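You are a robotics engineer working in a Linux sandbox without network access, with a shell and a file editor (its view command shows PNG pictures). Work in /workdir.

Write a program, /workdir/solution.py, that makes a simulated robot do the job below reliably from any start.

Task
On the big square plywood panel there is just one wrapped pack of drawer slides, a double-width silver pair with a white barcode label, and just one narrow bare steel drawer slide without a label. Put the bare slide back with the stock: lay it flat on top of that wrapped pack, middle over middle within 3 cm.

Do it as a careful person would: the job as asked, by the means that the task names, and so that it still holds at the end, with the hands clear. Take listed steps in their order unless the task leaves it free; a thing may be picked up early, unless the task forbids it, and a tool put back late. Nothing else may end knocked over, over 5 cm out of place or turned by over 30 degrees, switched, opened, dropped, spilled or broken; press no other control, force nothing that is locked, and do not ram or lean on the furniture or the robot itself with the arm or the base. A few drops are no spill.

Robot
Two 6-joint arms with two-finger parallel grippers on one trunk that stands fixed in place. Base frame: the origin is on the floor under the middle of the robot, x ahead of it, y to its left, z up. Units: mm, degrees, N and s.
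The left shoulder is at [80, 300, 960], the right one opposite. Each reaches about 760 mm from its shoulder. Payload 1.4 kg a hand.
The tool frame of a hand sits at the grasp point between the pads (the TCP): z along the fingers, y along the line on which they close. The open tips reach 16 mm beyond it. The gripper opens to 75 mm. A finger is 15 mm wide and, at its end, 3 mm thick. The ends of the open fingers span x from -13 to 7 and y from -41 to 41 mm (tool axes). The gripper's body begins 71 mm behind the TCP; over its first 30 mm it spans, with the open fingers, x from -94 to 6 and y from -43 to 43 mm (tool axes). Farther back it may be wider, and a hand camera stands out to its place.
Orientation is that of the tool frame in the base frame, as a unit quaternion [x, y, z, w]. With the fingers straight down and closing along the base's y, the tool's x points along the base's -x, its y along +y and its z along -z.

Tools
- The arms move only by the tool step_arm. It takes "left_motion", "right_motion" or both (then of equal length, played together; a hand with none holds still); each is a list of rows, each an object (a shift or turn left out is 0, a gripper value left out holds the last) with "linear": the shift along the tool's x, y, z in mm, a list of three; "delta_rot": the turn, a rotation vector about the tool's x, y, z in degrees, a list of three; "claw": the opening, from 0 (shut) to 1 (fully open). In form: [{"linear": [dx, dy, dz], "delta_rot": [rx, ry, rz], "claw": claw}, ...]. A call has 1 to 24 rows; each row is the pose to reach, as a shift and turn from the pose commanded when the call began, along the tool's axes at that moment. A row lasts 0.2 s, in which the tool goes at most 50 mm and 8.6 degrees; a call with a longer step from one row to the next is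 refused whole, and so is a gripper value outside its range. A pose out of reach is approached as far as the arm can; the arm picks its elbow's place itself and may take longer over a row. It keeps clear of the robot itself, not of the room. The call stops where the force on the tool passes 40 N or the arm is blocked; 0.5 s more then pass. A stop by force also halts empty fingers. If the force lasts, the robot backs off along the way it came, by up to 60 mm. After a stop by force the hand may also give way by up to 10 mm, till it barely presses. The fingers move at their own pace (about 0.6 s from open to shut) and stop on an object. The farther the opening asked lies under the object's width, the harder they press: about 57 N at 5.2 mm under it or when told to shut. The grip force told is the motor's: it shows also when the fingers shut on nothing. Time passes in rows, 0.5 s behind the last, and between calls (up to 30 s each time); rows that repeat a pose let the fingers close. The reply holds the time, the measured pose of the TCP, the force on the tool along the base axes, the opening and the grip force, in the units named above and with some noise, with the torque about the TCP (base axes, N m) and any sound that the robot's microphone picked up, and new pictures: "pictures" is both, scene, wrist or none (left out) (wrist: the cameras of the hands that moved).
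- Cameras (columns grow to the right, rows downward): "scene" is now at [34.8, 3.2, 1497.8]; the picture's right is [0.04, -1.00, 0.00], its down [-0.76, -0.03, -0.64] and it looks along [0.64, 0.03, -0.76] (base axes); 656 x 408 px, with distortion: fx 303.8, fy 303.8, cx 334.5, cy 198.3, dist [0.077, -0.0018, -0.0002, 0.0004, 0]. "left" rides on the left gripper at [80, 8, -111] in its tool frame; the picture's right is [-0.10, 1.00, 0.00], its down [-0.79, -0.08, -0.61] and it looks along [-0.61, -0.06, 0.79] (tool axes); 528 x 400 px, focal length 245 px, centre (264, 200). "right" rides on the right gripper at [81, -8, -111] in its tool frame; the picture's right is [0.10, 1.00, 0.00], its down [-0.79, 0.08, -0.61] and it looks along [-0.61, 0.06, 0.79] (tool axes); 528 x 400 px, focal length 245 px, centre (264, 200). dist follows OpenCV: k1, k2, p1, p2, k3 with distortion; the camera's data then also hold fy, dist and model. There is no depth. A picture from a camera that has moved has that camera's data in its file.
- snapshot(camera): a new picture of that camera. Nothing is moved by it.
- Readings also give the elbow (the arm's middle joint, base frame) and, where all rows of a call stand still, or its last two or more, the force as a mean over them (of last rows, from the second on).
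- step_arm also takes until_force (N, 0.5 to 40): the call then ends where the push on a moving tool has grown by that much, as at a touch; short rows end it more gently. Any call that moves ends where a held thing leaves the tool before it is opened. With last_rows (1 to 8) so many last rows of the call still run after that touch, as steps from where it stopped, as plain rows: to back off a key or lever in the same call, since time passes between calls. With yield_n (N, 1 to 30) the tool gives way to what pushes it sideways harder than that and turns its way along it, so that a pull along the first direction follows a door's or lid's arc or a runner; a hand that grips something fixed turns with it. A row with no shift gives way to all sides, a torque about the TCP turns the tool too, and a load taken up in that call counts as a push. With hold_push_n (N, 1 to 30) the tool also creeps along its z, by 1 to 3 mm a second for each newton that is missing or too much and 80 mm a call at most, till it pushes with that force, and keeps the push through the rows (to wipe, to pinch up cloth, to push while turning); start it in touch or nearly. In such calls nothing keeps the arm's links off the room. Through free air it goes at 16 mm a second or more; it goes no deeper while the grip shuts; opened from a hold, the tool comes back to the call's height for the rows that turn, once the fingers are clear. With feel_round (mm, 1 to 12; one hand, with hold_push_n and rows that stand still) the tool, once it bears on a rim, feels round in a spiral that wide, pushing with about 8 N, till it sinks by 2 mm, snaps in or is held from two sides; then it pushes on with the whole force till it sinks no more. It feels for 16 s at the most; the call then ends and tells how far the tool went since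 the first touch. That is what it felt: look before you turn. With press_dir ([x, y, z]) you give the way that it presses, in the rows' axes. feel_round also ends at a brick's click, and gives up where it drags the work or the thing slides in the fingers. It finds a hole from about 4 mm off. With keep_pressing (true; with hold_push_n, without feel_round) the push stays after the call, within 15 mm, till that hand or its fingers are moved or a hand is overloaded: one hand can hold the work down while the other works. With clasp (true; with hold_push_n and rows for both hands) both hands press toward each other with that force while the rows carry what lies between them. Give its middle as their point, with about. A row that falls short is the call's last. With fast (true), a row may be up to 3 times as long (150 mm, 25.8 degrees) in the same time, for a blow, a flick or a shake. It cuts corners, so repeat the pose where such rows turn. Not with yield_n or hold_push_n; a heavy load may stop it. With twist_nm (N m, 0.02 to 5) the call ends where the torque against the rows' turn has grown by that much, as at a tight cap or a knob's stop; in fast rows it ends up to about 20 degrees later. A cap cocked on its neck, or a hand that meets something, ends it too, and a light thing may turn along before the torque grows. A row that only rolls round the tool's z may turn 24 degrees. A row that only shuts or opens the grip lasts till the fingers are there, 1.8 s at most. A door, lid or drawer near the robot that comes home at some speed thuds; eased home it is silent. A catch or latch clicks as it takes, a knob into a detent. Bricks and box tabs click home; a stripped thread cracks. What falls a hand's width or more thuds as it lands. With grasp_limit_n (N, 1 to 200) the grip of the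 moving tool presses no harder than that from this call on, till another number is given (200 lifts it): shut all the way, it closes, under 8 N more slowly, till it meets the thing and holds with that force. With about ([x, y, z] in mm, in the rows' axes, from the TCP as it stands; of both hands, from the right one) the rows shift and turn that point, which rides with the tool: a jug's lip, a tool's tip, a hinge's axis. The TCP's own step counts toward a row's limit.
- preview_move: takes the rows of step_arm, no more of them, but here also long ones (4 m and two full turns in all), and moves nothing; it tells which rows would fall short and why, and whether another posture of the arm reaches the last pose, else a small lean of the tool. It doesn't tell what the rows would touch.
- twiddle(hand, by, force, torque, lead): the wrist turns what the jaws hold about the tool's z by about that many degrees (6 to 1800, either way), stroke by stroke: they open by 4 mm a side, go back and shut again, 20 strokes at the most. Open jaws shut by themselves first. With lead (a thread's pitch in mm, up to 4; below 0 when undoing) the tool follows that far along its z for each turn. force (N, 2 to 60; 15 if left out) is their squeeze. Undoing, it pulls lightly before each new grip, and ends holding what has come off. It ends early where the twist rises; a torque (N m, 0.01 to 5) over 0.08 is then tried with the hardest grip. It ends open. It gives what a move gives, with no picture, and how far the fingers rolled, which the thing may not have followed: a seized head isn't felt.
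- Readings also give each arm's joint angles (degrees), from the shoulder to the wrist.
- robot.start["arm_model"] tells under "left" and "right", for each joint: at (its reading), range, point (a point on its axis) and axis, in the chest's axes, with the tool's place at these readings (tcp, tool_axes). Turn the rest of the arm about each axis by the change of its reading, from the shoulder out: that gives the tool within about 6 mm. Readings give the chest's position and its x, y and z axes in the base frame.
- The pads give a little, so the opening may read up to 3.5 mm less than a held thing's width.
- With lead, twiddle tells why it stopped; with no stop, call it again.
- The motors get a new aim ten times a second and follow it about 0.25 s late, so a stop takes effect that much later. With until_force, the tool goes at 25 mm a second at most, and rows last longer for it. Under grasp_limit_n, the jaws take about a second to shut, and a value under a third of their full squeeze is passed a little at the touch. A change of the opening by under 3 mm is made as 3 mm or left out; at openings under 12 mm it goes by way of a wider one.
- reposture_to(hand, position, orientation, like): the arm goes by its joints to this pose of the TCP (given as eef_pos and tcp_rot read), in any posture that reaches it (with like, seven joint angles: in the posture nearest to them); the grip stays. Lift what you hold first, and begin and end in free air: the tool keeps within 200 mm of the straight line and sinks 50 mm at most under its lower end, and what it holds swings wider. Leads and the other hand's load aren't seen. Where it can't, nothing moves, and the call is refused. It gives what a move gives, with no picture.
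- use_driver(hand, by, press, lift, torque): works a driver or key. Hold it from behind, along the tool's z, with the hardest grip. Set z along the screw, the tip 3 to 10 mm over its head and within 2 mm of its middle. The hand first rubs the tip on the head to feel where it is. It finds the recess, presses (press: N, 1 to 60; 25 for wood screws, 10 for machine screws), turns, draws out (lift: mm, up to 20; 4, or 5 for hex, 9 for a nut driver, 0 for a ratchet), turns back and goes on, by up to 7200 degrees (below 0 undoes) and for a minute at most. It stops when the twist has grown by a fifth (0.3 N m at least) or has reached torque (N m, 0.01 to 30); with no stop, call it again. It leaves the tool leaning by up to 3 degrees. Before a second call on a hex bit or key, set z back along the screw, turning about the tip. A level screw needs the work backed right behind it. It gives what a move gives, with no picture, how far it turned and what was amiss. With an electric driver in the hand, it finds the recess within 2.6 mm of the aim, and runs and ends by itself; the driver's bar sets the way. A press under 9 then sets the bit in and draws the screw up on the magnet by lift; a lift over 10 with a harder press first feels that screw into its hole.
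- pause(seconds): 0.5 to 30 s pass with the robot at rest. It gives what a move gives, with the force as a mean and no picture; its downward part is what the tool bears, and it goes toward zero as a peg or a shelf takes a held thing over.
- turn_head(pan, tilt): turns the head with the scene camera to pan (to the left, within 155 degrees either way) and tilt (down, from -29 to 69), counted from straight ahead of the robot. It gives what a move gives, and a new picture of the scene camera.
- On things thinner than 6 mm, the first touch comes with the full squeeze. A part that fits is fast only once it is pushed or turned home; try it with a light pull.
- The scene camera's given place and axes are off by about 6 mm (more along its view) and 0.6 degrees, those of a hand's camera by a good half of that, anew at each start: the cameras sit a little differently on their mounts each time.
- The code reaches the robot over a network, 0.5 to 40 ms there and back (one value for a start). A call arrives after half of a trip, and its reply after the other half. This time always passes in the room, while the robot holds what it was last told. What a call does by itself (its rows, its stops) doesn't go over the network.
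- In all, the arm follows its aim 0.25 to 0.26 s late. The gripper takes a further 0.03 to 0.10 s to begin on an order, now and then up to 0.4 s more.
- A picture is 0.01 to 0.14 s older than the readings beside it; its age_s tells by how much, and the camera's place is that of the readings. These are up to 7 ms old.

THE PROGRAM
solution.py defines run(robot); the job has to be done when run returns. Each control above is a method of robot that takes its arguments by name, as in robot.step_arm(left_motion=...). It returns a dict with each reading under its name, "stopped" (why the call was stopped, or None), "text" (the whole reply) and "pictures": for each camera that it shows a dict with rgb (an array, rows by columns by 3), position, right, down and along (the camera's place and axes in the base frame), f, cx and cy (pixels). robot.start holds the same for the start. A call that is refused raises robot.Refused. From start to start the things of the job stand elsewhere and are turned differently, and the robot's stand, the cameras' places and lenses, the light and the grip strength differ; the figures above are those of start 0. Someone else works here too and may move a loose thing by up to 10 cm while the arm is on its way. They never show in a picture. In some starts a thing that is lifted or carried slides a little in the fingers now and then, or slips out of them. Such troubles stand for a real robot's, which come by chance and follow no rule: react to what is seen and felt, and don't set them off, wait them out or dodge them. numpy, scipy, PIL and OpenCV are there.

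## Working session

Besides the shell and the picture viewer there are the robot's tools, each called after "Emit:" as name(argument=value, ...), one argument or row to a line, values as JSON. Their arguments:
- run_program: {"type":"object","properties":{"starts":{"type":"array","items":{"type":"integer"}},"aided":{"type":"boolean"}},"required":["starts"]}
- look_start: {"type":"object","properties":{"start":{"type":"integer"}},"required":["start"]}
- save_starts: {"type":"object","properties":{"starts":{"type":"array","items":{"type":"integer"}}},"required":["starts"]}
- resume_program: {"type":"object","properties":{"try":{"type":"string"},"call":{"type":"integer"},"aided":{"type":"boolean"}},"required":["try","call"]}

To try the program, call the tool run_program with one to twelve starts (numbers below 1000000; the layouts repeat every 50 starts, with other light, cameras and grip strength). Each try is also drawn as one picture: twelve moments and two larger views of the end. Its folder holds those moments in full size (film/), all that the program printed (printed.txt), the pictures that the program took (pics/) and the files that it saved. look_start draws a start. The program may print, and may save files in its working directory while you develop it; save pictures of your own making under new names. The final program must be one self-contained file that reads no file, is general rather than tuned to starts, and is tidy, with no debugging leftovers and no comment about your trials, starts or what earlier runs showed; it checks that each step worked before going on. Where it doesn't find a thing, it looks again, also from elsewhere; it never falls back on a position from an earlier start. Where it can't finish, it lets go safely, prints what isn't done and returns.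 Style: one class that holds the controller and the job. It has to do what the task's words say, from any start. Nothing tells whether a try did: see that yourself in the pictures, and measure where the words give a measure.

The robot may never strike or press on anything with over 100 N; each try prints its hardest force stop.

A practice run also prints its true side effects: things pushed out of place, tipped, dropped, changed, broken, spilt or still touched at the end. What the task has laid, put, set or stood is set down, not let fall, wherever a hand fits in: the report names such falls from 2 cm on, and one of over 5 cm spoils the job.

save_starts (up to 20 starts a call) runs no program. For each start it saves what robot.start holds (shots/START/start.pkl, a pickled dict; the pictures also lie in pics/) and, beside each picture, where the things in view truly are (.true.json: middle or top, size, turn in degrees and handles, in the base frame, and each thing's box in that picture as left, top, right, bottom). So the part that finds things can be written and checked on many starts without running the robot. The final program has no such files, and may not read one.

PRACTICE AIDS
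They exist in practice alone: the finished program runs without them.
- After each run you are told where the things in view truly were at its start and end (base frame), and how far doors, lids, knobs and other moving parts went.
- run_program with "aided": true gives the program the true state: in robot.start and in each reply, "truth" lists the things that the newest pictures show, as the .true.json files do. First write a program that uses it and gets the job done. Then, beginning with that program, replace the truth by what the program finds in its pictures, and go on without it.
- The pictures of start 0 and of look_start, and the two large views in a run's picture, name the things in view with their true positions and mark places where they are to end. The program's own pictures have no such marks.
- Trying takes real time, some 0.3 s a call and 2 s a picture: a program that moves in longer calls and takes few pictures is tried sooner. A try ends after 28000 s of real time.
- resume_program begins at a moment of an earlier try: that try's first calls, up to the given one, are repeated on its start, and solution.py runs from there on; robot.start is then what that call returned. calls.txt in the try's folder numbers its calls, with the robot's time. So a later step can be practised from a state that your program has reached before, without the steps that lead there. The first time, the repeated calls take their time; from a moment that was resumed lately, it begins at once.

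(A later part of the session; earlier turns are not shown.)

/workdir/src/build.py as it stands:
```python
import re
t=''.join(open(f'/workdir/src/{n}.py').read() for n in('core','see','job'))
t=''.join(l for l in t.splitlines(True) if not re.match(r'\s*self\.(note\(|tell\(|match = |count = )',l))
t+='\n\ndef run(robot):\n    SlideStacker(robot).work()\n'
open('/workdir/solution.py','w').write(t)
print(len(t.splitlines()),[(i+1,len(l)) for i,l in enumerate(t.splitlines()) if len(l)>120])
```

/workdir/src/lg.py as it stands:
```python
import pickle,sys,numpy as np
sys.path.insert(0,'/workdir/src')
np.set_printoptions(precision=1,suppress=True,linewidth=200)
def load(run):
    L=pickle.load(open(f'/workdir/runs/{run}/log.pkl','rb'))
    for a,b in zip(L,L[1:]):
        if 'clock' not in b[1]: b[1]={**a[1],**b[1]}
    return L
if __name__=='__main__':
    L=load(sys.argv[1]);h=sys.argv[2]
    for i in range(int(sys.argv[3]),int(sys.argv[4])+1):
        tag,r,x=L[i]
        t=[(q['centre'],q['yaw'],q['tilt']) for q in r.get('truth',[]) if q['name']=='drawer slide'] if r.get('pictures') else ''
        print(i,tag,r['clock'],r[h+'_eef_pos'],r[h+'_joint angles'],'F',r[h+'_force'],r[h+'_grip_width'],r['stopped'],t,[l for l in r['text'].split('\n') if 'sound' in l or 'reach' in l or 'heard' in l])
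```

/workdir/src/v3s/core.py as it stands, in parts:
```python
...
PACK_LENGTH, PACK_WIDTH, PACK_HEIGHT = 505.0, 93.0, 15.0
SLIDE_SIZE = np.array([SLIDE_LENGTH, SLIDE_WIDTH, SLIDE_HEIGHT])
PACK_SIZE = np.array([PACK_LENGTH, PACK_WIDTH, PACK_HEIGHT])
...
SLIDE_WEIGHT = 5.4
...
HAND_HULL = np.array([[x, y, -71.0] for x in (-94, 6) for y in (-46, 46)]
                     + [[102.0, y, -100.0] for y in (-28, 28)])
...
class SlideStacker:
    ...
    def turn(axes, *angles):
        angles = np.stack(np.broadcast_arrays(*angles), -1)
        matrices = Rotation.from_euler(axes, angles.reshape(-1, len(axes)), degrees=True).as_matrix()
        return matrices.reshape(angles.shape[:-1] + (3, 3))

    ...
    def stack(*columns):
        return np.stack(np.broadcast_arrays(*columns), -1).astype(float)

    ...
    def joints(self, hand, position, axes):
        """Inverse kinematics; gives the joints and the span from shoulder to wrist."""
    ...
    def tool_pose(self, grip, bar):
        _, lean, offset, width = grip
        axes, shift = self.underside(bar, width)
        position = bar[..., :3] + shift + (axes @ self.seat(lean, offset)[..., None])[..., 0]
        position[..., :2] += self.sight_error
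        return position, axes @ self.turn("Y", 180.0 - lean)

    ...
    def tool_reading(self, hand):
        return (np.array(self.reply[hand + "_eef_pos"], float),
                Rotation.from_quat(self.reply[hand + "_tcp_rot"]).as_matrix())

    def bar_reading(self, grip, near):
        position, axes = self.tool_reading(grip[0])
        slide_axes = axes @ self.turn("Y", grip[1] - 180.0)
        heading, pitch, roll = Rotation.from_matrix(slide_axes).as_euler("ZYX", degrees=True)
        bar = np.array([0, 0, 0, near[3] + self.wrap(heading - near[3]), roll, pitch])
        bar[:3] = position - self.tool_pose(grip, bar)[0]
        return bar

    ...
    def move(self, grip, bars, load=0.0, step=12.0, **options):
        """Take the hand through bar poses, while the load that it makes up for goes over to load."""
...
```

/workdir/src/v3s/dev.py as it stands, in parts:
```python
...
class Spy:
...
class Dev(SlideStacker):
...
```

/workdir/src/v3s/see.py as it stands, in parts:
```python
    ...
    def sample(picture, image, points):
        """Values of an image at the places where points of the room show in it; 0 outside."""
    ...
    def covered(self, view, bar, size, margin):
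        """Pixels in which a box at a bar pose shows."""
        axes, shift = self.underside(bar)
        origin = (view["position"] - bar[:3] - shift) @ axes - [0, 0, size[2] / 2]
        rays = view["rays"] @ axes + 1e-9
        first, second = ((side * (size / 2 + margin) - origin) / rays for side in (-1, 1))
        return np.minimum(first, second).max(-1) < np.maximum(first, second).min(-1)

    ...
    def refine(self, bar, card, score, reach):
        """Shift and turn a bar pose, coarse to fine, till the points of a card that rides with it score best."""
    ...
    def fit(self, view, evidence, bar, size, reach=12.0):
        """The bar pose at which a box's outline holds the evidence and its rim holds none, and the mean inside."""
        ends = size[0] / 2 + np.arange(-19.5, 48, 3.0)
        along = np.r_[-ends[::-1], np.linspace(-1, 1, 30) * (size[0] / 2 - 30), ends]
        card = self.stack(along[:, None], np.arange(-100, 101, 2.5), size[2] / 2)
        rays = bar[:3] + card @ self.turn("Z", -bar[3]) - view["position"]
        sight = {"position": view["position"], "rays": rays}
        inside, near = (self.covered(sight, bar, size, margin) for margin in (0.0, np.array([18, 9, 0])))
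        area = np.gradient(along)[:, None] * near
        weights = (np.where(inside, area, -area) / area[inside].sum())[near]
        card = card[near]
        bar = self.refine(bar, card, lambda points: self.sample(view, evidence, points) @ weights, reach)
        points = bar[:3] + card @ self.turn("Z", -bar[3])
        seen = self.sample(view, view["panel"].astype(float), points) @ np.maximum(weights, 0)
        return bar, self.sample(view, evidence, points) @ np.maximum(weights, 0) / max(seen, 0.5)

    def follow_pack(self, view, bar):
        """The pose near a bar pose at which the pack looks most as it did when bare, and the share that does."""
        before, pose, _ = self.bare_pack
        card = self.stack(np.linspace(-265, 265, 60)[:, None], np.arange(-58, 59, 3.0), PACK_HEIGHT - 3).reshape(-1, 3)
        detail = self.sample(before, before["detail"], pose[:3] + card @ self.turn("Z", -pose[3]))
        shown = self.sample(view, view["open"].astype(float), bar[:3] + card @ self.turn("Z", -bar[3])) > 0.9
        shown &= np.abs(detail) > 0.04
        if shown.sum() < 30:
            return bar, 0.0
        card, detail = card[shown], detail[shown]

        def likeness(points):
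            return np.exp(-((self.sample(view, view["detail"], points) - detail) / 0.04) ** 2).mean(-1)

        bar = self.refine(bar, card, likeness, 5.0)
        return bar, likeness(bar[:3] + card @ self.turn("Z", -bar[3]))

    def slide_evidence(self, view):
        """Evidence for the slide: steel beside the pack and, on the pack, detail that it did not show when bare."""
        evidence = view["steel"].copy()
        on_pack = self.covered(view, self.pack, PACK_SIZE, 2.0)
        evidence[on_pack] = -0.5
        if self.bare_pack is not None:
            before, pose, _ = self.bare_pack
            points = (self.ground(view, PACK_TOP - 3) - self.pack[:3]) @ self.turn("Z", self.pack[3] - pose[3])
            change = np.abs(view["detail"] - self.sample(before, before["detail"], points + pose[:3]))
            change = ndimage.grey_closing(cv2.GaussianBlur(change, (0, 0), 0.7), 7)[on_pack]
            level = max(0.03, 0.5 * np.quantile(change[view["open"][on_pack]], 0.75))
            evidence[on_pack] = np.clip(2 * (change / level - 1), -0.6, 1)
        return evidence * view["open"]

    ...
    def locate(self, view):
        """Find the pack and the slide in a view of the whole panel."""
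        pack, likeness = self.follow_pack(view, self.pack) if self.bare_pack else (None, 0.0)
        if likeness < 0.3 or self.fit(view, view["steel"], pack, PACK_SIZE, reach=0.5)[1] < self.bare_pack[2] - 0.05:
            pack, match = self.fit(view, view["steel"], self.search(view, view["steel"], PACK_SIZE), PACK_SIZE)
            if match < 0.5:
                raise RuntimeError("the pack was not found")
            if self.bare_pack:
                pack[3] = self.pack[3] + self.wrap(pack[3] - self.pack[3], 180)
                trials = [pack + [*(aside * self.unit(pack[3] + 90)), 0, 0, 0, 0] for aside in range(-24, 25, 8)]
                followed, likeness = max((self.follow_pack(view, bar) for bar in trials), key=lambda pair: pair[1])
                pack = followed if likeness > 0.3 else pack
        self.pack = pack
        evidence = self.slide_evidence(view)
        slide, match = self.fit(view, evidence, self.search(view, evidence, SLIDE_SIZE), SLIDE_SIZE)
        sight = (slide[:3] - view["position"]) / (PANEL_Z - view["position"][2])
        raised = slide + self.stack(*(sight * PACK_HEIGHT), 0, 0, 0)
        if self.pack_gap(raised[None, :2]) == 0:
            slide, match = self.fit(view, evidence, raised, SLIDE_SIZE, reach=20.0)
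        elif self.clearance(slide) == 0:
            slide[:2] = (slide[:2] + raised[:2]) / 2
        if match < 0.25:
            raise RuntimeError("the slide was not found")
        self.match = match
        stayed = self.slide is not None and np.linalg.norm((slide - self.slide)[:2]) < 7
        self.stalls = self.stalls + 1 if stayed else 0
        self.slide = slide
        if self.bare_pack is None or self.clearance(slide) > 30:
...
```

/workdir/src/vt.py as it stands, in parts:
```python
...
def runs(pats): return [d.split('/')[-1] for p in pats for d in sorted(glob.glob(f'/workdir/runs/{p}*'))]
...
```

```bash
cd /workdir/src; python - <<'E'
t=open('see.py').read()
old=t[t.index('    def follow_pack('):t.index('    def slide_evidence(')]
new='''    def follow_pack(self, view, bar):
        """The pose near a bar pose at which most strips of the pack look just as when it was bare, and their share."""
        before, pose, _ = self.bare_pack
        card = self.stack(np.linspace(-265, 265, 60), np.arange(-58, 59, 3.0)[:, None], PACK_HEIGHT - 3).reshape(-1, 3)
        detail = self.sample(before, before["detail"], pose[:3] + card @ self.turn("Z", -pose[3]))
        shown = self.sample(view, view["open"].astype(float), bar[:3] + card @ self.turn("Z", -bar[3])) > 0.9
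        shown &= np.abs(detail) > 0.04
        if shown.sum() < 30:
            return bar, 0.0
        card, detail, strip = card[shown], detail[shown], np.flatnonzero(shown) // 20
        strips = (strip[:, None] == np.unique(strip)).astype(float)

        def likeness(points):
            alike = np.exp(-((self.sample(view, view["detail"], points) - detail) / 0.04) ** 2)
            return (alike @ strips / strips.sum(0)) ** 4 @ strips.mean(0)

        bar = self.refine(bar, card, likeness, 5.0)
        return bar, likeness(bar[:3] + card @ self.turn("Z", -bar[3]))

'''
t=t.replace(old,new)
t=t.replace('''        if likeness < 0.3 or self.fit(''','''        self.like = likeness
        if likeness < 0.15 or self.fit(''').replace('followed if likeness > 0.3 else pack','followed if likeness > 0.15 else pack')
t=t.replace('''        bar = self.refine(bar, card, lambda points: self.sample(view, evidence, points) @ weights, reach)
        points''','''        floor = np.where(weights > 0, -np.inf, -1)

        def score(points):
            return np.maximum(self.sample(view, evidence, points), floor) @ weights

        bar = self.refine(bar, card, score, reach)
        points''')
t=t.replace('''            slide, match = self.fit(view, evidence, raised, SLIDE_SIZE, reach=20.0)
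''','''            evidence[(evidence < -0.6) & ~self.covered(view, pack, PACK_SIZE, 6.0)] *= 3
            slide, match = self.fit(view, evidence, raised, SLIDE_SIZE, reach=20.0)
''')
open('see.py','w').write(t)
b=open('build.py').read().replace("match = |","match = |like = |");open('build.py','w').write(b)
E
time python reg.py /tmp/reg1.pkl 015 016 017 021 022 024 025; python - <<'E'
import pickle,numpy as np
np.set_printoptions(precision=2,suppress=True,linewidth=200)
r=[o for o in pickle.load(open('/tmp/reg1.pkl','rb')) if o[2] is not None and o[1]>0]
print(np.sort([o[7] for o in r if o[4]>945])); print(np.sort([o[7] for o in r if o[4]<=945]))
r=[o for o in pickle.load(open('/tmp/reg0.pkl','rb')) if o[2] is not None and o[4]>945 and o[0][:3] not in('018','019','020') and np.linalg.norm(o[2][:2])<20]
e=np.array([o[2] for o in r]);print(len(r),e.mean(0),np.sqrt((e**2).mean(0)))
E
```

```text
on 100 mean [-1.1  0.9  0. ] rms [7.  3.9 1.1] q90 [ 3.4  8.4 32.9]
off 174 mean [ 0.1  1.4 -0.1] rms [3.8 3.6 0.6] q90 [ 4.3  8.  10.9]
016_start34 1 [-9.3 -0.8 -0.7] ON z 953.0 t 0 m0.97 l0.34 [1. 4.]
017_start74 1 [ 4.6  9.6 -1. ] ON z 953.0 t 0 m0.73 l0.47 [-59. -63.]
017_start84 1 [31.2  9.8  1. ] off z 948.0 t 10 m0.82 l0.58 [-36. -83.]
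024_start125 2 [ 7.5 10.7  1.1] off z 953.0 t 0 m0.63 l0.22 [-45.   0.]
025_start125 15 [ 5.5 -0.7 -3.9] off z 954.0 t 180 m0.72 l0.33 [-44.   7.]
025_start125 16 [ 5.7 -2.  -3.9] off z 954.0 t 180 m0.72 l0.33 [-44.   8.]
025_start125 18 [13.1 -2.3  3.3] off z 950.0 t 173 m0.85 l0.47 [-79.   7.]
025_start152 6 [-2.8  1.6  0. ] off z 953.0 t 0 m0.96 l0.19 [-35.   5.]
025_start153 8 [ -4.3 -12.1  -0.2] ON z 953.0 t 0 m0.67 l0.23 [ 1. 12.]
025_start162 9 [2.8 9.2 0.6] ON z 953.0 t 0 m0.78 l0.22 [ -1. -18.]
025_start162 13 [ 1.9  6.3 -0.5] off z 953.0 t 176 m0.78 l0.28 [ 44. -68.]
025_start166 22 [-54.7  -1.2  -0.6] ON z 953.0 t 0 m0.75 l0.19 [11.  3.]
[0.11 0.13 0.13 0.14 0.15 0.15 0.17 0.17 0.17 0.17 0.18 0.18 0.18 0.18 0.18 0.18 0.18 0.18 0.19 0.19 0.19 0.19 0.19 0.19 0.19 0.19 0.2  0.2  0.2  0.21 0.21 0.21 0.21 0.21 0.22 0.22 0.22 0.22 0.22
 0.22 0.22 0.22 0.22 0.22 0.22 0.23 0.23 0.23 0.23 0.23 0.23 0.23 0.23 0.23 0.23 0.23 0.24 0.24 0.24 0.24 0.24 0.24 0.25 0.25 0.25 0.25 0.26 0.27 0.27 0.27 0.27 0.28 0.28 0.28 0.29 0.29 0.29 0.29
 0.3  0.3  0.32 0.33 0.33 0.33 0.34 0.34 0.34 0.34 0.34 0.34 0.35 0.35 0.36 0.36 0.37 0.47 0.47 0.56 0.58 0.7 ]
[0.01 0.02 0.03 0.07 0.25 0.26 0.33 0.36 0.37 0.37 0.37 0.38 0.39 0.39 0.4  0.4  0.4  0.41 0.41 0.41 0.41 0.42 0.42 0.43 0.44 0.47 0.47 0.47 0.5  0.52 0.53 0.59 0.65 0.66 0.67 0.68 0.68 0.68 0.68
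 0.71 0.71 0.72 0.72 0.72 0.74 0.74 0.74 0.77 0.77 0.8  0.8  0.8  0.81 0.81 0.82 0.82 0.84 0.85 0.85 0.85 0.85 0.86 0.86 0.86 0.87 0.87 0.87 0.88 0.88 0.88 0.88 0.88 0.89 0.89 0.89 0.9  0.9  0.91
 0.91 0.91 0.92 0.92 0.92 0.92 0.93 0.93 0.93 0.93 0.93 0.93 0.94 0.94 0.94 0.94 0.94 0.94 0.94 0.94 0.94 0.94 0.94 0.94 0.94 0.95 0.95 0.95 0.95 0.95 0.95 0.95 0.95 0.96 0.96 0.96 0.96 0.96 0.96
 0.96 0.96 0.96 0.96 0.96 0.96 0.96 0.96 0.97 0.97 0.97 0.97]
88 [-0.64  0.99 -0.07] [3.19 3.82 1.08]
real	2m28.675s
user	4m24.608s
sys	0m15.824s
```

```bash
cd /workdir/src; python - <<'E'
t=open('see.py').read()
old=t[t.index('    def follow_pack('):t.index('    def slide_evidence(')]
new='''    def follow_pack(self, view, bar):
        """The pose near a bar pose at which the pack's outline and detail are most as when it was bare, and how much."""
        before, pose, _ = self.bare_pack
        card = self.stack(np.linspace(-265, 265, 60)[:, None], np.arange(-64, 65, 3.0), PACK_HEIGHT - 3).reshape(-1, 3)
        detail, steel = (self.sample(before, before[name], pose[:3] + card @ self.turn("Z", -pose[3]))
                         for name in ("detail", "steel"))
        shown = self.sample(view, view["open"].astype(float), bar[:3] + card @ self.turn("Z", -bar[3])) > 0.9
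        marks, outline = shown & (np.abs(detail) > 0.04), shown & (np.abs(steel) < 0.7)
        if min(marks.sum(), outline.sum()) < 30:
            return bar, 0.0

        def likeness(points):
            errors = ((self.sample(view, view["detail"], points[..., marks, :]) - detail[marks]) / 0.04,
                      (self.sample(view, view["steel"], points[..., outline, :]) - steel[outline]) / 0.4)
            return np.mean([np.exp(-error ** 2).mean(-1) for error in errors], 0)

        bar = self.refine(bar, card, likeness, 5.0)
        return bar, likeness(bar[:3] + card @ self.turn("Z", -bar[3]))

'''
t=t.replace(old,new).replace('likeness < 0.15','likeness < 0.35').replace('likeness > 0.15','likeness > 0.35')
open('see.py','w').write(t)
E
time python reg.py /tmp/reg2.pkl 015 016 017 021 022 024 025; python - <<'E'
import pickle,numpy as np
np.set_printoptions(precision=2,suppress=True,linewidth=200)
r=[o for o in pickle.load(open('/tmp/reg2.pkl','rb')) if o[2] is not None and o[1]>0]
print(np.sort([o[7] for o in r if o[4]>945])); print(np.sort([o[7] for o in r if o[4]<=945]))
print([(o[0],o[1],o[7]) for o in r if o[7]<0.45])
E
```

```text
on 100 mean [-0.6  0.8  0. ] rms [4.5 3.7 1.1] q90 [ 4.   8.  13.2]
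off 174 mean [-0.   1.5 -0.1] rms [3.8 3.5 0.6] q90 [ 4.2  8.  10.9]
016_start34 1 [-9.3 -0.8 -0.7] ON z 953.0 t 0 m0.97 l0.70 [1. 4.]
017_start74 1 [ 4.6  9.6 -1. ] ON z 953.0 t 0 m0.73 l0.69 [-59. -63.]
017_start84 1 [31.2  9.8  1. ] off z 948.0 t 10 m0.82 l0.86 [-36. -83.]
024_start125 2 [7.3 9.5 1.1] off z 953.0 t 0 m0.59 l0.60 [-45.   0.]
025_start125 15 [ 5.6 -0.7 -4. ] off z 954.0 t 180 m0.72 l0.59 [-44.   7.]
025_start125 16 [ 5.7 -1.8 -4. ] off z 954.0 t 180 m0.72 l0.59 [-44.   8.]
025_start125 18 [12.7 -2.5  3.4] off z 950.0 t 173 m0.85 l0.72 [-79.   7.]
025_start152 6 [-2.6  1.7 -0.1] off z 953.0 t 0 m0.95 l0.56 [-35.   5.]
025_start153 8 [-5.3 -7.4 -0.3] ON z 953.0 t 0 m0.66 l0.63 [ 1. 12.]
025_start162 9 [2.8 9.5 0.5] ON z 953.0 t 0 m0.79 l0.60 [ -1. -18.]
025_start162 13 [ 2.4  6.5 -0.5] off z 953.0 t 176 m0.78 l0.71 [ 44. -68.]
[0.42 0.49 0.51 0.53 0.54 0.56 0.56 0.56 0.56 0.57 0.58 0.58 0.58 0.58 0.59 0.59 0.59 0.59 0.59 0.59 0.59 0.59 0.59 0.59 0.59 0.59 0.6  0.6  0.6  0.6  0.6  0.6  0.6  0.6  0.6  0.6  0.6  0.6  0.6
 0.6  0.6  0.6  0.6  0.61 0.61 0.61 0.61 0.61 0.61 0.61 0.61 0.61 0.61 0.61 0.62 0.62 0.62 0.62 0.62 0.62 0.63 0.63 0.63 0.63 0.63 0.63 0.63 0.63 0.63 0.63 0.63 0.63 0.64 0.64 0.64 0.64 0.65 0.65
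 0.65 0.65 0.65 0.65 0.66 0.66 0.66 0.66 0.66 0.66 0.66 0.66 0.67 0.68 0.69 0.7  0.7  0.7  0.71 0.72 0.77 0.86]
[0.15 0.17 0.66 0.67 0.68 0.68 0.68 0.69 0.71 0.71 0.74 0.74 0.75 0.77 0.77 0.77 0.78 0.78 0.79 0.79 0.79 0.79 0.81 0.81 0.81 0.82 0.82 0.83 0.84 0.85 0.86 0.87 0.88 0.88 0.88 0.88 0.89 0.9  0.9
 0.9  0.9  0.9  0.9  0.9  0.9  0.91 0.91 0.91 0.91 0.91 0.92 0.92 0.92 0.93 0.94 0.94 0.94 0.94 0.94 0.94 0.94 0.94 0.95 0.95 0.95 0.95 0.95 0.95 0.95 0.95 0.95 0.95 0.96 0.96 0.96 0.96 0.96 0.96
 0.96 0.96 0.96 0.96 0.97 0.97 0.97 0.97 0.97 0.97 0.97 0.97 0.97 0.97 0.97 0.97 0.97 0.97 0.97 0.97 0.97 0.97 0.97 0.97 0.97 0.97 0.97 0.97 0.97 0.97 0.97 0.97 0.97 0.97 0.98 0.98 0.98 0.98 0.98
 0.98 0.98 0.98 0.98 0.98 0.98 0.98 0.98 0.98 0.98 0.98 0.98]
[('022_start76', 1, np.float32(0.15394992)), ('022_start78', 3, np.float32(0.41838336)), ('022_start89', 1, np.float32(0.16698593))]
real	2m8.541s
user	3m40.624s
sys	0m21.262s
```

```bash
cd /workdir/src; cat > e2.py <<'E'
from vt import *
run=sys.argv[1];L=load(run);j=new(L);last=-9
for i,(t,r,x) in enumerate(L):
    if r.get('stopped') and 'force' in r['stopped']:
        h='left' if 'left hand' in r['stopped'] else 'right'
        for k in range(max(i-4,last+1),i+1):
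            t2,r2,x2=L[k];j.reply=r2;p,a=j.tool_reading(h)
            print(k,t2,r2['clock'],p,'z-axis',a[:,2].round(2)*10,'x-axis',a[:,0].round(2)*10,'hull',(p[2]+(a[2]@HAND_HULL.T).min()).round(),r2[h+'_joint angles'],r2[h+'_force'],(r2['stopped'] or '')[:75], x2 and (x2['grip'],x2['bar']))
        last=i;print()
E
python e2.py 025_start125; python e2.py 025_start162; python e2.py 025_start79
```

```text
192 step_arm 405.2 [776.  120.  982.2] z-axis [ 8.1 -4.3 -4. ] x-axis [ 4.3  9.  -1. ] hull 968.0 [14.8, 66.8, 0.0, 32.6, 14.6, 77.9, -88.9] [-14.4, 3.4, -0.9]  None
193 step_arm 406.5 [780.9 119.8 980.6] z-axis [ 8.2 -4.3 -3.6] x-axis [ 4.3  9.  -0.9] hull 963.0 [14.6, 66.9, 0.0, 35.0, 9.8, 77.8, -88.9] [7.7, -2.4, 2.7]  None
194 step_arm 407.2 [778.8 121.  980.4] z-axis [ 8.2 -4.3 -3.8] x-axis [ 4.3  9.  -1. ] hull 964.0 [14.6, 66.6, 0.0, 34.5, 11.8, 77.8, -89.0] [-10.1, 2.5, 0.1]  None
195 step_arm 408.5 [776.7 119.9 977.2] z-axis [ 8.1 -4.3 -3.9] x-axis [ 4.3  9.  -1. ] hull 962.0 [14.7, 66.5, 0.0, 34.6, 12.6, 77.9, -88.9] [-4.7, 1.7, 5.5]  None
196 step_arm 411.2 [722.2 121.5 952.5] z-axis [ 8.1 -4.8 -3.5] x-axis [ 4.2  8.8 -2.3] hull 934.0 [15.0, 49.5, 0.0, 73.9, -12.5, 75.3, -81.0] [9.3, 0.6, 2.0] stopped in row 11 (left hand): the force on the tool passed its limit at 40 None

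197 step_arm 412.6 [722.8 121.8 956.4] z-axis [ 7.9 -4.8 -3.9] x-axis [ 4.1  8.8 -2.5] hull 942.0 [15.0, 49.8, 0.0, 69.5, -5.3, 75.1, -80.5] [12.4, -0.7, -9.9]  None
198 step_arm 413.7 [724.2 123.3 953.8] z-axis [ 7.7 -5.2 -3.7] x-axis [ 3.9  8.4 -3.6] hull 930.0 [13.8, 50.4, 0.0, 69.0, -6.2, 71.4, -74.9] [-1.8, 1.5, -1.1] stopped in row 3 (left hand): the force on the tool passed its limit at 44  None

199 step_arm 415.2 [724.4 123.1 957.1] z-axis [ 7.5 -5.1 -4.2] x-axis [ 3.7  8.5 -3.7] hull 938.0 [13.9, 51.1, 0.0, 63.9, 1.3, 71.5, -74.8] [4.0, 0.6, -11.1]  None
200 step_arm 416.4 [725.6 124.9 954.2] z-axis [ 7.4 -5.5 -4. ] x-axis [ 3.6  8.1 -4.6] hull 925.0 [12.8, 51.7, 0.0, 63.7, 0.0, 68.1, -70.1] [1.4, 0.5, -1.8] stopped in row 4 (left hand): the force on the tool passed its limit at 46  None

201 step_arm 417.7 [725.6 124.3 958.5] z-axis [ 7.1 -5.4 -4.4] x-axis [ 3.4  8.2 -4.6] hull 934.0 [12.9, 53.0, 0.0, 57.8, 7.8, 68.3, -70.2] [14.1, -3.3, -12.6]  None
202 step_arm 419.0 [727.7 128.5 955.3] z-axis [ 7.1 -5.7 -4.2] x-axis [ 3.2  7.9 -5.3] hull 923.0 [11.8, 53.7, 0.0, 57.7, 6.3, 65.8, -66.7] [-2.0, -0.2, -1.8] stopped in row 4 (left hand): the force on the tool passed its limit at 60  None

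191 step_arm 442.1 [767.  129.5 968.4] z-axis [ 7.7 -4.8 -4.1] x-axis [5.3 8.5 0. ] hull 955.0 [13.0, 61.1, 0.0, 47.1, 7.4, 72.8, -98.2] [-9.7, 1.8, 0.9]  None
192 step_arm 442.8 [767.8 129.1 968.3] z-axis [ 7.8 -4.8 -4. ] x-axis [5.3 8.5 0.1] hull 954.0 [13.0, 61.1, 0.0, 47.7, 6.0, 72.9, -98.2] [1.8, 0.7, 3.5]  None
193 step_arm 443.6 [767.8 129.3 968.2] z-axis [ 7.8 -4.8 -4. ] x-axis [5.3 8.5 0.1] hull 954.0 [13.0, 61.1, 0.0, 47.7, 6.0, 72.8, -98.2] [-4.0, 0.5, 2.0]  None
194 step_arm 444.9 [767.9 129.2 964.8] z-axis [ 7.8 -4.8 -4. ] x-axis [5.3 8.5 0.1] hull 951.0 [13.0, 61.3, 0.0, 47.9, 5.8, 72.9, -98.1] [-9.0, 2.3, 6.5]  None
195 step_arm 448.5 [683.7 170.3 942.5] z-axis [ 7.5 -4.6 -4.7] x-axis [5.4 8.4 0.5] hull 931.0 [10.7, 40.1, 0.0, 88.5, -8.9, 71.8, -103.1] [9.7, -4.3, 3.5] stopped in row 15 (left hand): the force on the tool passed its limit at 40 None

196 step_arm 449.9 [683.8 170.6 946.1] z-axis [ 7.3 -4.1 -5.4] x-axis [5.4 8.3 1.1] hull 936.0 [11.6, 40.2, 0.0, 84.1, -0.2, 75.2, -107.1] [9.7, -9.0, -14.8]  None
197 step_arm 451.1 [685.1 169.9 943.7] z-axis [ 7.4 -3.7 -5.7] x-axis [5.5 8.2 1.7] hull 931.0 [12.3, 40.9, 0.0, 82.9, 1.6, 78.2, -110.4] [1.2, -4.7, 1.3] stopped in row 4 (left hand): the force on the tool passed its limit at 61  None

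198 step_arm 452.4 [684.9 170.2 947.1] z-axis [ 6.9 -3.5 -6.3] x-axis [5.6 8.1 1.6] hull 941.0 [12.5, 41.8, 0.0, 76.8, 11.3, 78.8, -111.4] [4.0, -9.2, -15.5]  None
199 step_arm 453.9 [685.9 169.6 943.7] z-axis [ 6.8 -3.4 -6.5] x-axis [5.7 8.  1.8] hull 939.0 [12.7, 42.8, 0.0, 74.8, 13.8, 79.6, -112.5] [-6.2, -4.2, -2.2] stopped in row 5 (left hand): the force on the tool passed its limit at 60  None

61 step_arm 138.3 [ 576.9  -29.2 1053.8] z-axis [ 6.   3.7 -7.1] x-axis [ 2.5 -9.3 -2.7] hull 1073.0 [31.6, 38.2, 0.0, 49.5, 47.7, 90.0, -67.2] [3.3, 1.0, 3.1]  None
62 step_arm 139.6 [ 579.1  -25.7 1009.1] z-axis [ 5.3  3.6 -7.7] x-axis [ 2.3 -9.3 -2.8] hull 1036.0 [31.2, 42.6, 0.0, 49.3, 48.5, 87.9, -66.8] [-6.8, -3.8, -1.7]  None
63 hover 140.4 [581.  -27.5 998.7] z-axis [ 5.1  3.6 -7.8] x-axis [ 2.2 -9.3 -2.8] hull 1027.0 [30.8, 43.9, 0.0, 48.6, 49.0, 87.2, -66.5] [-3.4, -1.7, -1.9]  (('right', 20, 0, 0.0), array([615. , -21.4, 945. ,  92. , -30. ,   0. ]))
64 step_arm 142.1 [600.7 -26.4 972. ] z-axis [ 4.5  3.6 -8.2] x-axis [ 2.  -9.3 -3. ] hull 1006.0 [29.2, 56.8, 0.0, 29.2, 59.1, 84.7, -66.2] [-11.7, -5.5, -4.3]  None
65 step_arm 143.0 [603.9 -23.9 969.2] z-axis [ 4.6  3.6 -8.1] x-axis [ 2.  -9.3 -3. ] hull 1002.0 [29.2, 57.3, 0.0, 29.2, 58.1, 84.8, -66.2] [6.3, 3.0, 2.6] stopped in row 2 (right hand): the force on the tool passed its limit at 40 None
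```

```bash
cd /workdir/src; cat > exp3.py <<'E'


def run(robot):
    spy = Spy(robot)
    j = Dev(spy)
    j.slide = np.array([542.6, 128.7, 932, 91, 0, 0.]); j.pack = np.array([817.5, 108.6, 932, 88.6, 0, 0])
    g = ("left", 30, 0, 45.0)
    j.held = g
    def rep(tag):
        p, a = j.tool_reading("left"); P, A = j.aim["left"]
        print(tag, "lag", (P - p).round(), round(np.linalg.norm(P - p)), "J", j.joints("left", P, A)[0] - j.joints("left", p, a)[0], "bar", j.bar_reading(g, np.array([0, 0, 0, -90, 0, 0])), j.reply["left_grip_width"])
    def bar(roll, x=None):
        return np.array([530 + 2.4 * roll if x is None else x, 128, 1030, -90, roll, 0.])
    b0 = j.bar_reading(g, np.array([0, 0, 0, -90, 0, 0]))
    j.move(g, np.linspace(b0, bar(28), 10)[1:], SLIDE_WEIGHT, step=10.0); rep("up")
    for mode in ("rest", "slow", "mid", "fast", "xonly"):
        try:
            if mode == "rest":
                for roll in range(32, 90, 4):
                    j.move(g, bar(roll), SLIDE_WEIGHT, step=30.0, rest=5); rep(f"rest {roll}")
            elif mode == "xonly":
                j.move(g, [bar(r) for r in np.arange(32, 77, 4)], SLIDE_WEIGHT, step=30.0); rep("at 76")
                for d in (15, 8, 4, 2):
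                    j.move(g, [bar(76, x) for x in 712 + d * np.arange(1, 6)], SLIDE_WEIGHT, step=30.0); rep(f"out {d}")
                    j.move(g, [bar(76, x) for x in 712 + d * np.arange(4, -1, -1)], SLIDE_WEIGHT, step=30.0); rep(f"in {d}")
            else:
                d = {"slow": 1.5, "mid": 3, "fast": 5.5}[mode]
                rolls = np.arange(30, 90, d)
                print(mode, rolls)
                j.move(g, [bar(r) for r in rolls], SLIDE_WEIGHT, step=30.0); rep(mode)
        except RuntimeError as e:
            print(mode, e); rep("after")
        b0 = j.bar_reading(g, np.array([0, 0, 0, -90, 0, 0]))
        try:
            j.move(g, np.linspace(b0, bar(28), 10)[1:], SLIDE_WEIGHT, step=30.0); rep("back")
        except RuntimeError as e:
            print("back", e)
            b0 = j.bar_reading(g, np.array([0, 0, 0, -90, 0, 0]))
            j.move(g, np.linspace(b0, bar(28), 10)[1:], SLIDE_WEIGHT, step=30.0); rep("back")
    pickle.dump(spy.log, open("log.pkl", "wb"))
E
cat core.py see.py job.py dev.py exp3.py > ../solution.py
```

```text
(no output)
```

Emit:
resume_program(
  try="025_start125",
  call=39,
  aided=true,
)

```text
start 125: the program ran to its end; ended at 127 s after 18 calls; force stops 0; side effects: slide is still touched; picture: runs/026_start125/film.png
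truly, at the start (base frame, mm): drawer slide middle [544.0, -39.0, 938.0], turned 90.0 degrees; wrapped drawer slide pack middle [812.0, 102.0, 939.0], turned -92.0 degrees; slide inner rail middle [544.0, -44.0, 942.0], slid to -0.0 (shut 0.0, open 240.0); slide middle rail middle [544.0, -39.0, 936.0], slid to 0.0 (shut 0.0, open 240.0); tape measure middle [800.0, -400.0, 965.0], turned 90.0 degrees
truly, at the end (base frame, mm): drawer slide middle [585.0, 123.0, 1081.0], turned 88.0 degrees; wrapped drawer slide pack middle [812.0, 102.0, 939.0], turned -92.0 degrees; slide middle rail middle [586.0, 123.0, 1080.0], slid to 0.0 (shut 0.0, open 240.0); slide inner rail middle [583.0, 118.0, 1085.0], slid to -0.0 (shut 0.0, open 240.0)
truly, parts that move: slide inner rail slides from 0 (shut) to 240 (open) mm: -0 at the start, -0 to -0 on the way, -0 at the end; slide middle rail slides from 0 (shut) to 240 (open) mm: 0 at the start, 0 to 0 on the way, 0 at the end
.] 74 J [-0.1 -6.7  1.7 -7.7 -1.2 -0.7] bar [ 607.3  131.3 1000.4  -89.6   27.6    1.8] 45.4
rest 36 lag [ 9. -6. 75.] 76 J [-0.1 -6.8  2.2 -8.5 -0.9 -0.4] bar [ 617.8  130.5 1001.3  -89.9   31.7    1.7] 45.4
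rest 40 lag [10. -7. 82.] 83 J [-0.2 -6.3  0.5 -7.9 -0.6 -0.7] bar [626.8 131.1 997.8 -89.8  35.6   1.6] 45.4
rest 44 lag [11. -6. 86.] 87 J [-0.1 -6.   0.1 -8.2 -0.6 -1. ] bar [635.8 130.2 997.6 -89.7  39.5   1.4] 45.4
rest 48 lag [11. -5. 91.] 92 J [-0.1 -6.   0.1 -9.  -0.4 -1. ] bar [644.5 130.3 996.1 -89.8  43.1   1.5] 45.4
rest 52 lag [10. -5. 96.] 97 J [-0.  -5.9 -0.3 -9.  -0.5 -0.9] bar [654.3 129.9 994.1 -89.9  47.2   1.6] 45.4
rest 56 lag [  8.  -5. 101.] 101 J [-0.1 -5.8 -0.8 -8.9 -0.6 -1. ] bar [664.4 131.1 992.6 -89.6  51.3   1.7] 45.4
rest stopped in row 6 (left hand): the arm was blocked; the commanded pose is now the measured one
after lag [0. 0. 0.] 0 J [0. 0. 0. 0. 0. 0.] bar [652.7 134.9 950.5 -89.4  46.7   2.5] 45.4
back lag [13. -6. 10.] 17 J [  0.4   6.7 -13.3   6.1  -2.    0.9] bar [ 599.   128.6 1057.   -90.7   35.7   -0. ] 45.4
slow [30.  31.5 33.  34.5 36.  37.5 39.  40.5 42.  43.5 45.  46.5 48.  49.5 51.  52.5 54.  55.5 57.  58.5 60.  61.5 63.  64.5 66.  67.5 69.  70.5 72.  73.5 75.  76.5 78.  79.5 81.  82.5 84.  85.5 87.
 88.5]
slow stopped in row 24 (left hand): the arm was blocked; the commanded pose is now the measured one
after lag [0. 0. 0.] 0 J [0. 0. 0. 0. 0. 0.] bar [667.8 128.3 998.2 -91.   59.4   2. ] 45.4
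back lag [11. -6. -6.] 14 J [  0.1   8.2 -13.8   8.2  -1.5   0.1] bar [ 602.6  128.6 1072.8  -90.2   38.2   -1.5] 45.4
mid [30 33 36 39 42 45 48 51 54 57 60 63 66 69 72 75 78 81 84 87]
mid lag [-8.  4. 19.] 21 J [ 0.  -1.6  1.9 -3.7  0.5 -1.2] bar [ 744.6  124.2 1091.1  -90.7   95.4   -1.8] 45.4
back lag [12. -6. -6.] 15 J [  0.2   8.5 -14.    8.   -1.4  -0.2] bar [ 600.8  128.4 1073.6  -90.1   38.    -1.7] 45.4
fast [30.  35.5 41.  46.5 52.  57.5 63.  68.5 74.  79.5 85. ]
fast lag [-7.  3. 22.] 23 J [ 0.  -1.7  1.5 -3.4  0.4 -1.1] bar [ 740.5  124.4 1087.8  -90.6   93.2   -1.8] 45.4
back lag [11. -6. -6.] 14 J [  0.    8.1 -13.4   7.7  -1.2   0. ] bar [ 601.8  128.5 1073.3  -90.3   38.    -1.7] 45.4
xonly stopped in row 12 (left hand): the arm was blocked; the commanded pose is now the measured one
after lag [0. 0. 0.] 0 J [0. 0. 0. 0. 0. 0.] bar [ 709.8  123.6 1023.3  -90.4   73.4   -0.1] 45.4
back lag [18. -8. -4.] 20 J [  0.3  11.  -18.8  10.5  -1.9   0.1] bar [ 595.6  130.6 1070.8  -90.1   38.4   -1.3] 45.4
```

```bash
cd /workdir/src; head -5 ../runs/026_start125/printed.txt; python lg.py 026_start125 left 0 18; python - <<'E'
from lg import *
L=load('026_start125')
for i in (9,10,11,12): print(L[i][1]['text'].split('head pan')[1])
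E
```

```text
up lag [11. -7. 57.] 58 J [-0.1 -5.2  1.5 -6.9 -1.  -0.8] bar [ 595.9  131.  1012.5  -89.6   24.9    1.1] 45.4
rest 32 lag [10. -7. 73.] 74 J [-0.1 -6.7  1.7 -7.7 -1.2 -0.7] bar [ 607.3  131.3 1000.4  -89.6   27.6    1.8] 45.4
rest 36 lag [ 9. -6. 75.] 76 J [-0.1 -6.8  2.2 -8.5 -0.9 -0.4] bar [ 617.8  130.5 1001.3  -89.9   31.7    1.7] 45.4
rest 40 lag [10. -7. 82.] 83 J [-0.2 -6.3  0.5 -7.9 -0.6 -0.7] bar [626.8 131.1 997.8 -89.8  35.6   1.6] 45.4
rest 44 lag [11. -6. 86.] 87 J [-0.1 -6.   0.1 -8.2 -0.6 -1. ] bar [635.8 130.2 997.6 -89.7  39.5   1.4] 45.4
0 start 75.2 [534.4, 134.5, 950.6] [14.6, 44.8, 0.0, 49.9, 71.2, 62.2, -72.2] F [-6.7, 1.6, 0.5] 45.4 None  []
1 step_arm 79.9 [586.4, 138.5, 1037.9] [14.7, 44.0, 0.0, 35.7, 69.3, 68.1, -75.8] F [-13.0, 3.6, -12.9] 45.4 None  []
2 step_arm 81.6 [596.6, 138.5, 1026.4] [14.8, 41.5, 0.0, 44.0, 61.2, 69.2, -76.4] F [10.4, -1.8, -2.6] 45.4 None  []
3 step_arm 83.3 [605.3, 137.8, 1028.1] [14.9, 38.8, 0.0, 50.2, 54.1, 69.9, -77.5] F [9.1, -1.8, -2.3] 45.4 None  []
4 step_arm 85.0 [612.5, 138.4, 1025.2] [14.8, 36.1, 0.0, 57.5, 46.1, 70.6, -78.0] F [9.1, -2.6, -3.4] 45.4 None  []
5 step_arm 86.8 [619.6, 137.5, 1025.5] [14.9, 34.0, 0.0, 63.3, 38.6, 71.2, -78.5] F [9.5, -2.3, -3.3] 45.4 None  []
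6 step_arm 88.5 [626.5, 137.6, 1024.4] [15.0, 32.6, 0.0, 67.9, 32.2, 71.9, -79.4] F [7.9, -1.4, -3.9] 45.4 None  []
7 step_arm 90.2 [634.3, 137.1, 1022.6] [15.0, 31.7, 0.0, 72.3, 25.2, 72.5, -80.5] F [6.3, -0.9, -3.9] 45.4 None  []
8 step_arm 91.9 [642.4, 138.2, 1021.2] [14.9, 31.2, 0.0, 76.4, 18.0, 73.2, -81.4] F [7.7, -2.3, -4.7] 45.4 None  []
9 step_arm 94.2 [632.9, 141.6, 979.1] [14.8, 32.4, 0.0, 80.6, 16.9, 73.2, -80.9] F [0.0, -0.1, -2.9] 45.4 stopped in row 6 (left hand): the arm was blocked; the commanded pose is now the measured one  []
10 step_arm 96.9 [584.7, 136.9, 1084.2] [15.3, 32.0, 0.0, 50.8, 56.1, 69.2, -77.4] F [1.0, 0.3, -5.7] 45.4 None  []
11 step_arm 102.7 [641.9, 135.9, 1026.7] [15.2, 27.7, 0.0, 86.6, 4.2, 73.3, -84.1] F [-1.1, -0.7, -5.5] 45.4 stopped in row 24 (left hand): the arm was blocked; the commanded pose is now the measured one  []
12 step_arm 105.5 [587.1, 137.5, 1100.1] [15.0, 30.6, 0.0, 51.0, 54.2, 68.6, -76.5] F [-9.7, 2.3, -12.4] 45.4 None  []
13 step_arm 110.0 [702.8, 133.4, 1111.6] [14.1, 37.6, 0.0, 85.3, -38.7, 73.6, -89.4] F [-13.5, 3.9, -5.5] 45.4 None  []
14 step_arm 114.1 [585.4, 137.4, 1100.9] [15.0, 30.3, 0.0, 51.3, 54.2, 68.5, -76.4] F [1.8, 0.6, -5.1] 45.4 None  []
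15 step_arm 116.9 [699.5, 133.6, 1109.0] [14.2, 36.3, 0.0, 85.9, -36.1, 73.8, -88.9] F [-12.6, 2.0, -6.8] 45.4 None  []
16 step_arm 120.8 [586.4, 137.5, 1100.6] [14.9, 30.6, 0.0, 50.8, 54.5, 68.3, -76.6] F [-9.1, 1.8, -12.7] 45.4 None  []
17 step_arm 124.2 [677.2, 132.0, 1049.8] [14.8, 32.0, 0.0, 87.3, -14.5, 73.8, -85.6] F [0.0, -0.4, -5.1] 45.4 stopped in row 12 (left hand): the arm was blocked; the commanded pose is now the measured one  []
18 step_arm 127.0 [579.9, 139.4, 1098.2] [15.1, 27.6, 0.0, 56.3, 51.6, 69.1, -76.5] F [-13.4, 3.5, -15.0] 45.4 None  []
, tilt: [0.0, 48.0]
stops so far: 1
stopped in row 6 (left hand): the arm was blocked; the commanded pose is now the measured one
, tilt: [0.0, 48.0]
stops so far: 1
, tilt: [0.0, 48.0]
stops so far: 2
stopped in row 24 (left hand): the arm was blocked; the commanded pose is now the measured one
, tilt: [0.0, 48.0]
stops so far: 2
```

```bash
cd /workdir/src; cat > e3.py <<'E'
from vt import *
for run in runs(sys.argv[1:]):
    try: L=load(run)
    except Exception: continue
    j=new(L)
    for i,(t,r,x) in enumerate(L):
        if t=='over' and x and abs(x['bar'][4])>45:
            h=x['grip'][0];j.reply=r;p,a=j.tool_reading(h);P,A=x['aim']
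            J=j.joints(h,p,a)[0];Jc=j.joints(h,P,A)[0];Jp=j.joints(h,*j.tool_pose(x['grip'],x['bar']))[0]
            print(run[4:].ljust(9),'roll',round(x['bar'][4]),'lag',round(np.linalg.norm(P-p)),'J',J[1:4],'lagJ',(J-Jc)[1:5],'static',(Jp-Jc)[1:4],'real',np.array(r[h+'_joint angles'])[[1,3,4]])
E
python e3.py 016 017 021 022 024 025
```

```text
start17   roll 56 lag 67 J [50.5 37.7 35.5] lagJ [1.7 2.7 6.3 0.9] static [2.5 1.7 6.1] real [50.8 51.1 21.9]
start34   roll 50 lag 69 J [47.7 39.8 36.1] lagJ [ 1.8  2.6  7.3 -0.9] static [2.5 1.7 5.8] real [47.9 53.5 22.2]
start37   roll 76 lag 79 J [59.7 37.5  7.6] lagJ [1.9 1.9 8.8 1. ] static [2.8 1.9 7.3] real [60.  50.7 -5.9]
start52   roll -66 lag 73 J [50.1 45.3 22.3] lagJ [ 1.8  2.2  8.  -1.4] static [2.6 1.8 6.7] real [50.4 58.5  8.9]
start53   roll 68 lag 90 J [56.5 37.9 20.4] lagJ [ 2.4  2.2  9.8 -0.1] static [2.7 1.9 7. ] real [56.7 51.4  6.6]
start53   roll -74 lag 78 J [59.  36.8  9.8] lagJ [ 1.5  2.3  9.  -0.2] static [2.8 1.9 7.4] real [59.3 50.1 -3.8]
start62   roll 60 lag 78 J [52.4 39.3 28.5] lagJ [ 2.   2.6  7.8 -1.1] static [2.6 1.8 6.6] real [52.7 52.7 14.9]
start29   roll -56 lag 78 J [52.2 36.  31. ] lagJ [1.8 2.9 8.  0.6] static [-0.7  7.9  3.8] real [52.5 49.5 17.2]
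start38   roll 60 lag 73 J [54.  38.3 24.8] lagJ [ 2.   2.5  6.8 -0.9] static [ 4.8 -2.3  8.6] real [54.3 51.6 11.3]
start66   roll 74 lag 97 J [60.6 35.5 12.7] lagJ [2.5 2.5 9.8 0.2] static [ 7.7 -7.7 12. ] real [60.9 48.7 -0.8]
start125  roll 72 lag 71 J [57.2 38.3 10.8] lagJ [1.2 2.3 8.5 1. ] static [ 8.4 -9.  12.5] real [57.6 51.6 -3. ]
start125  roll 72 lag 89 J [54.7 39.9 13.6] lagJ [1.6 3.7 8.3 0.2] static [ 8.2 -8.5 12.3] real [55.  53.2  0. ]
start152  roll -70 lag 78 J [53.9 37.5 25.6] lagJ [ 2.1  2.6  8.1 -1.9] static [ 3.8 -0.5  7.3] real [54.1 51.1 11.9]
start153  roll 76 lag 92 J [57.6 37.2 12.2] lagJ [2.4 2.2 9.9 0.3] static [2.2 2.9 6.9] real [58.  50.3 -1.2]
start166  roll -78 lag 99 J [60.4 34.4 10.4] lagJ [ 3.1  1.6 10.6 -1. ] static [ 8.6 -9.4 12.9] real [60.8 47.6 -3.2]
start167  roll -62 lag 83 J [51.1 37.8 31.5] lagJ [2.3 2.7 8.5 0.5] static [-0.1  6.7  4.4] real [51.4 51.2 17.8]
start79   roll -62 lag 88 J [50.7 40.  24.5] lagJ [1.9 3.5 8.3 0.5] static [ 4.  -0.7  8. ] real [51.  53.3 11. ]
start79   roll 62 lag 83 J [51.2 38.4 25.9] lagJ [1.8 3.4 7.5 0.1] static [ 6.6 -5.5 10.2] real [51.5 51.7 12.3]
```

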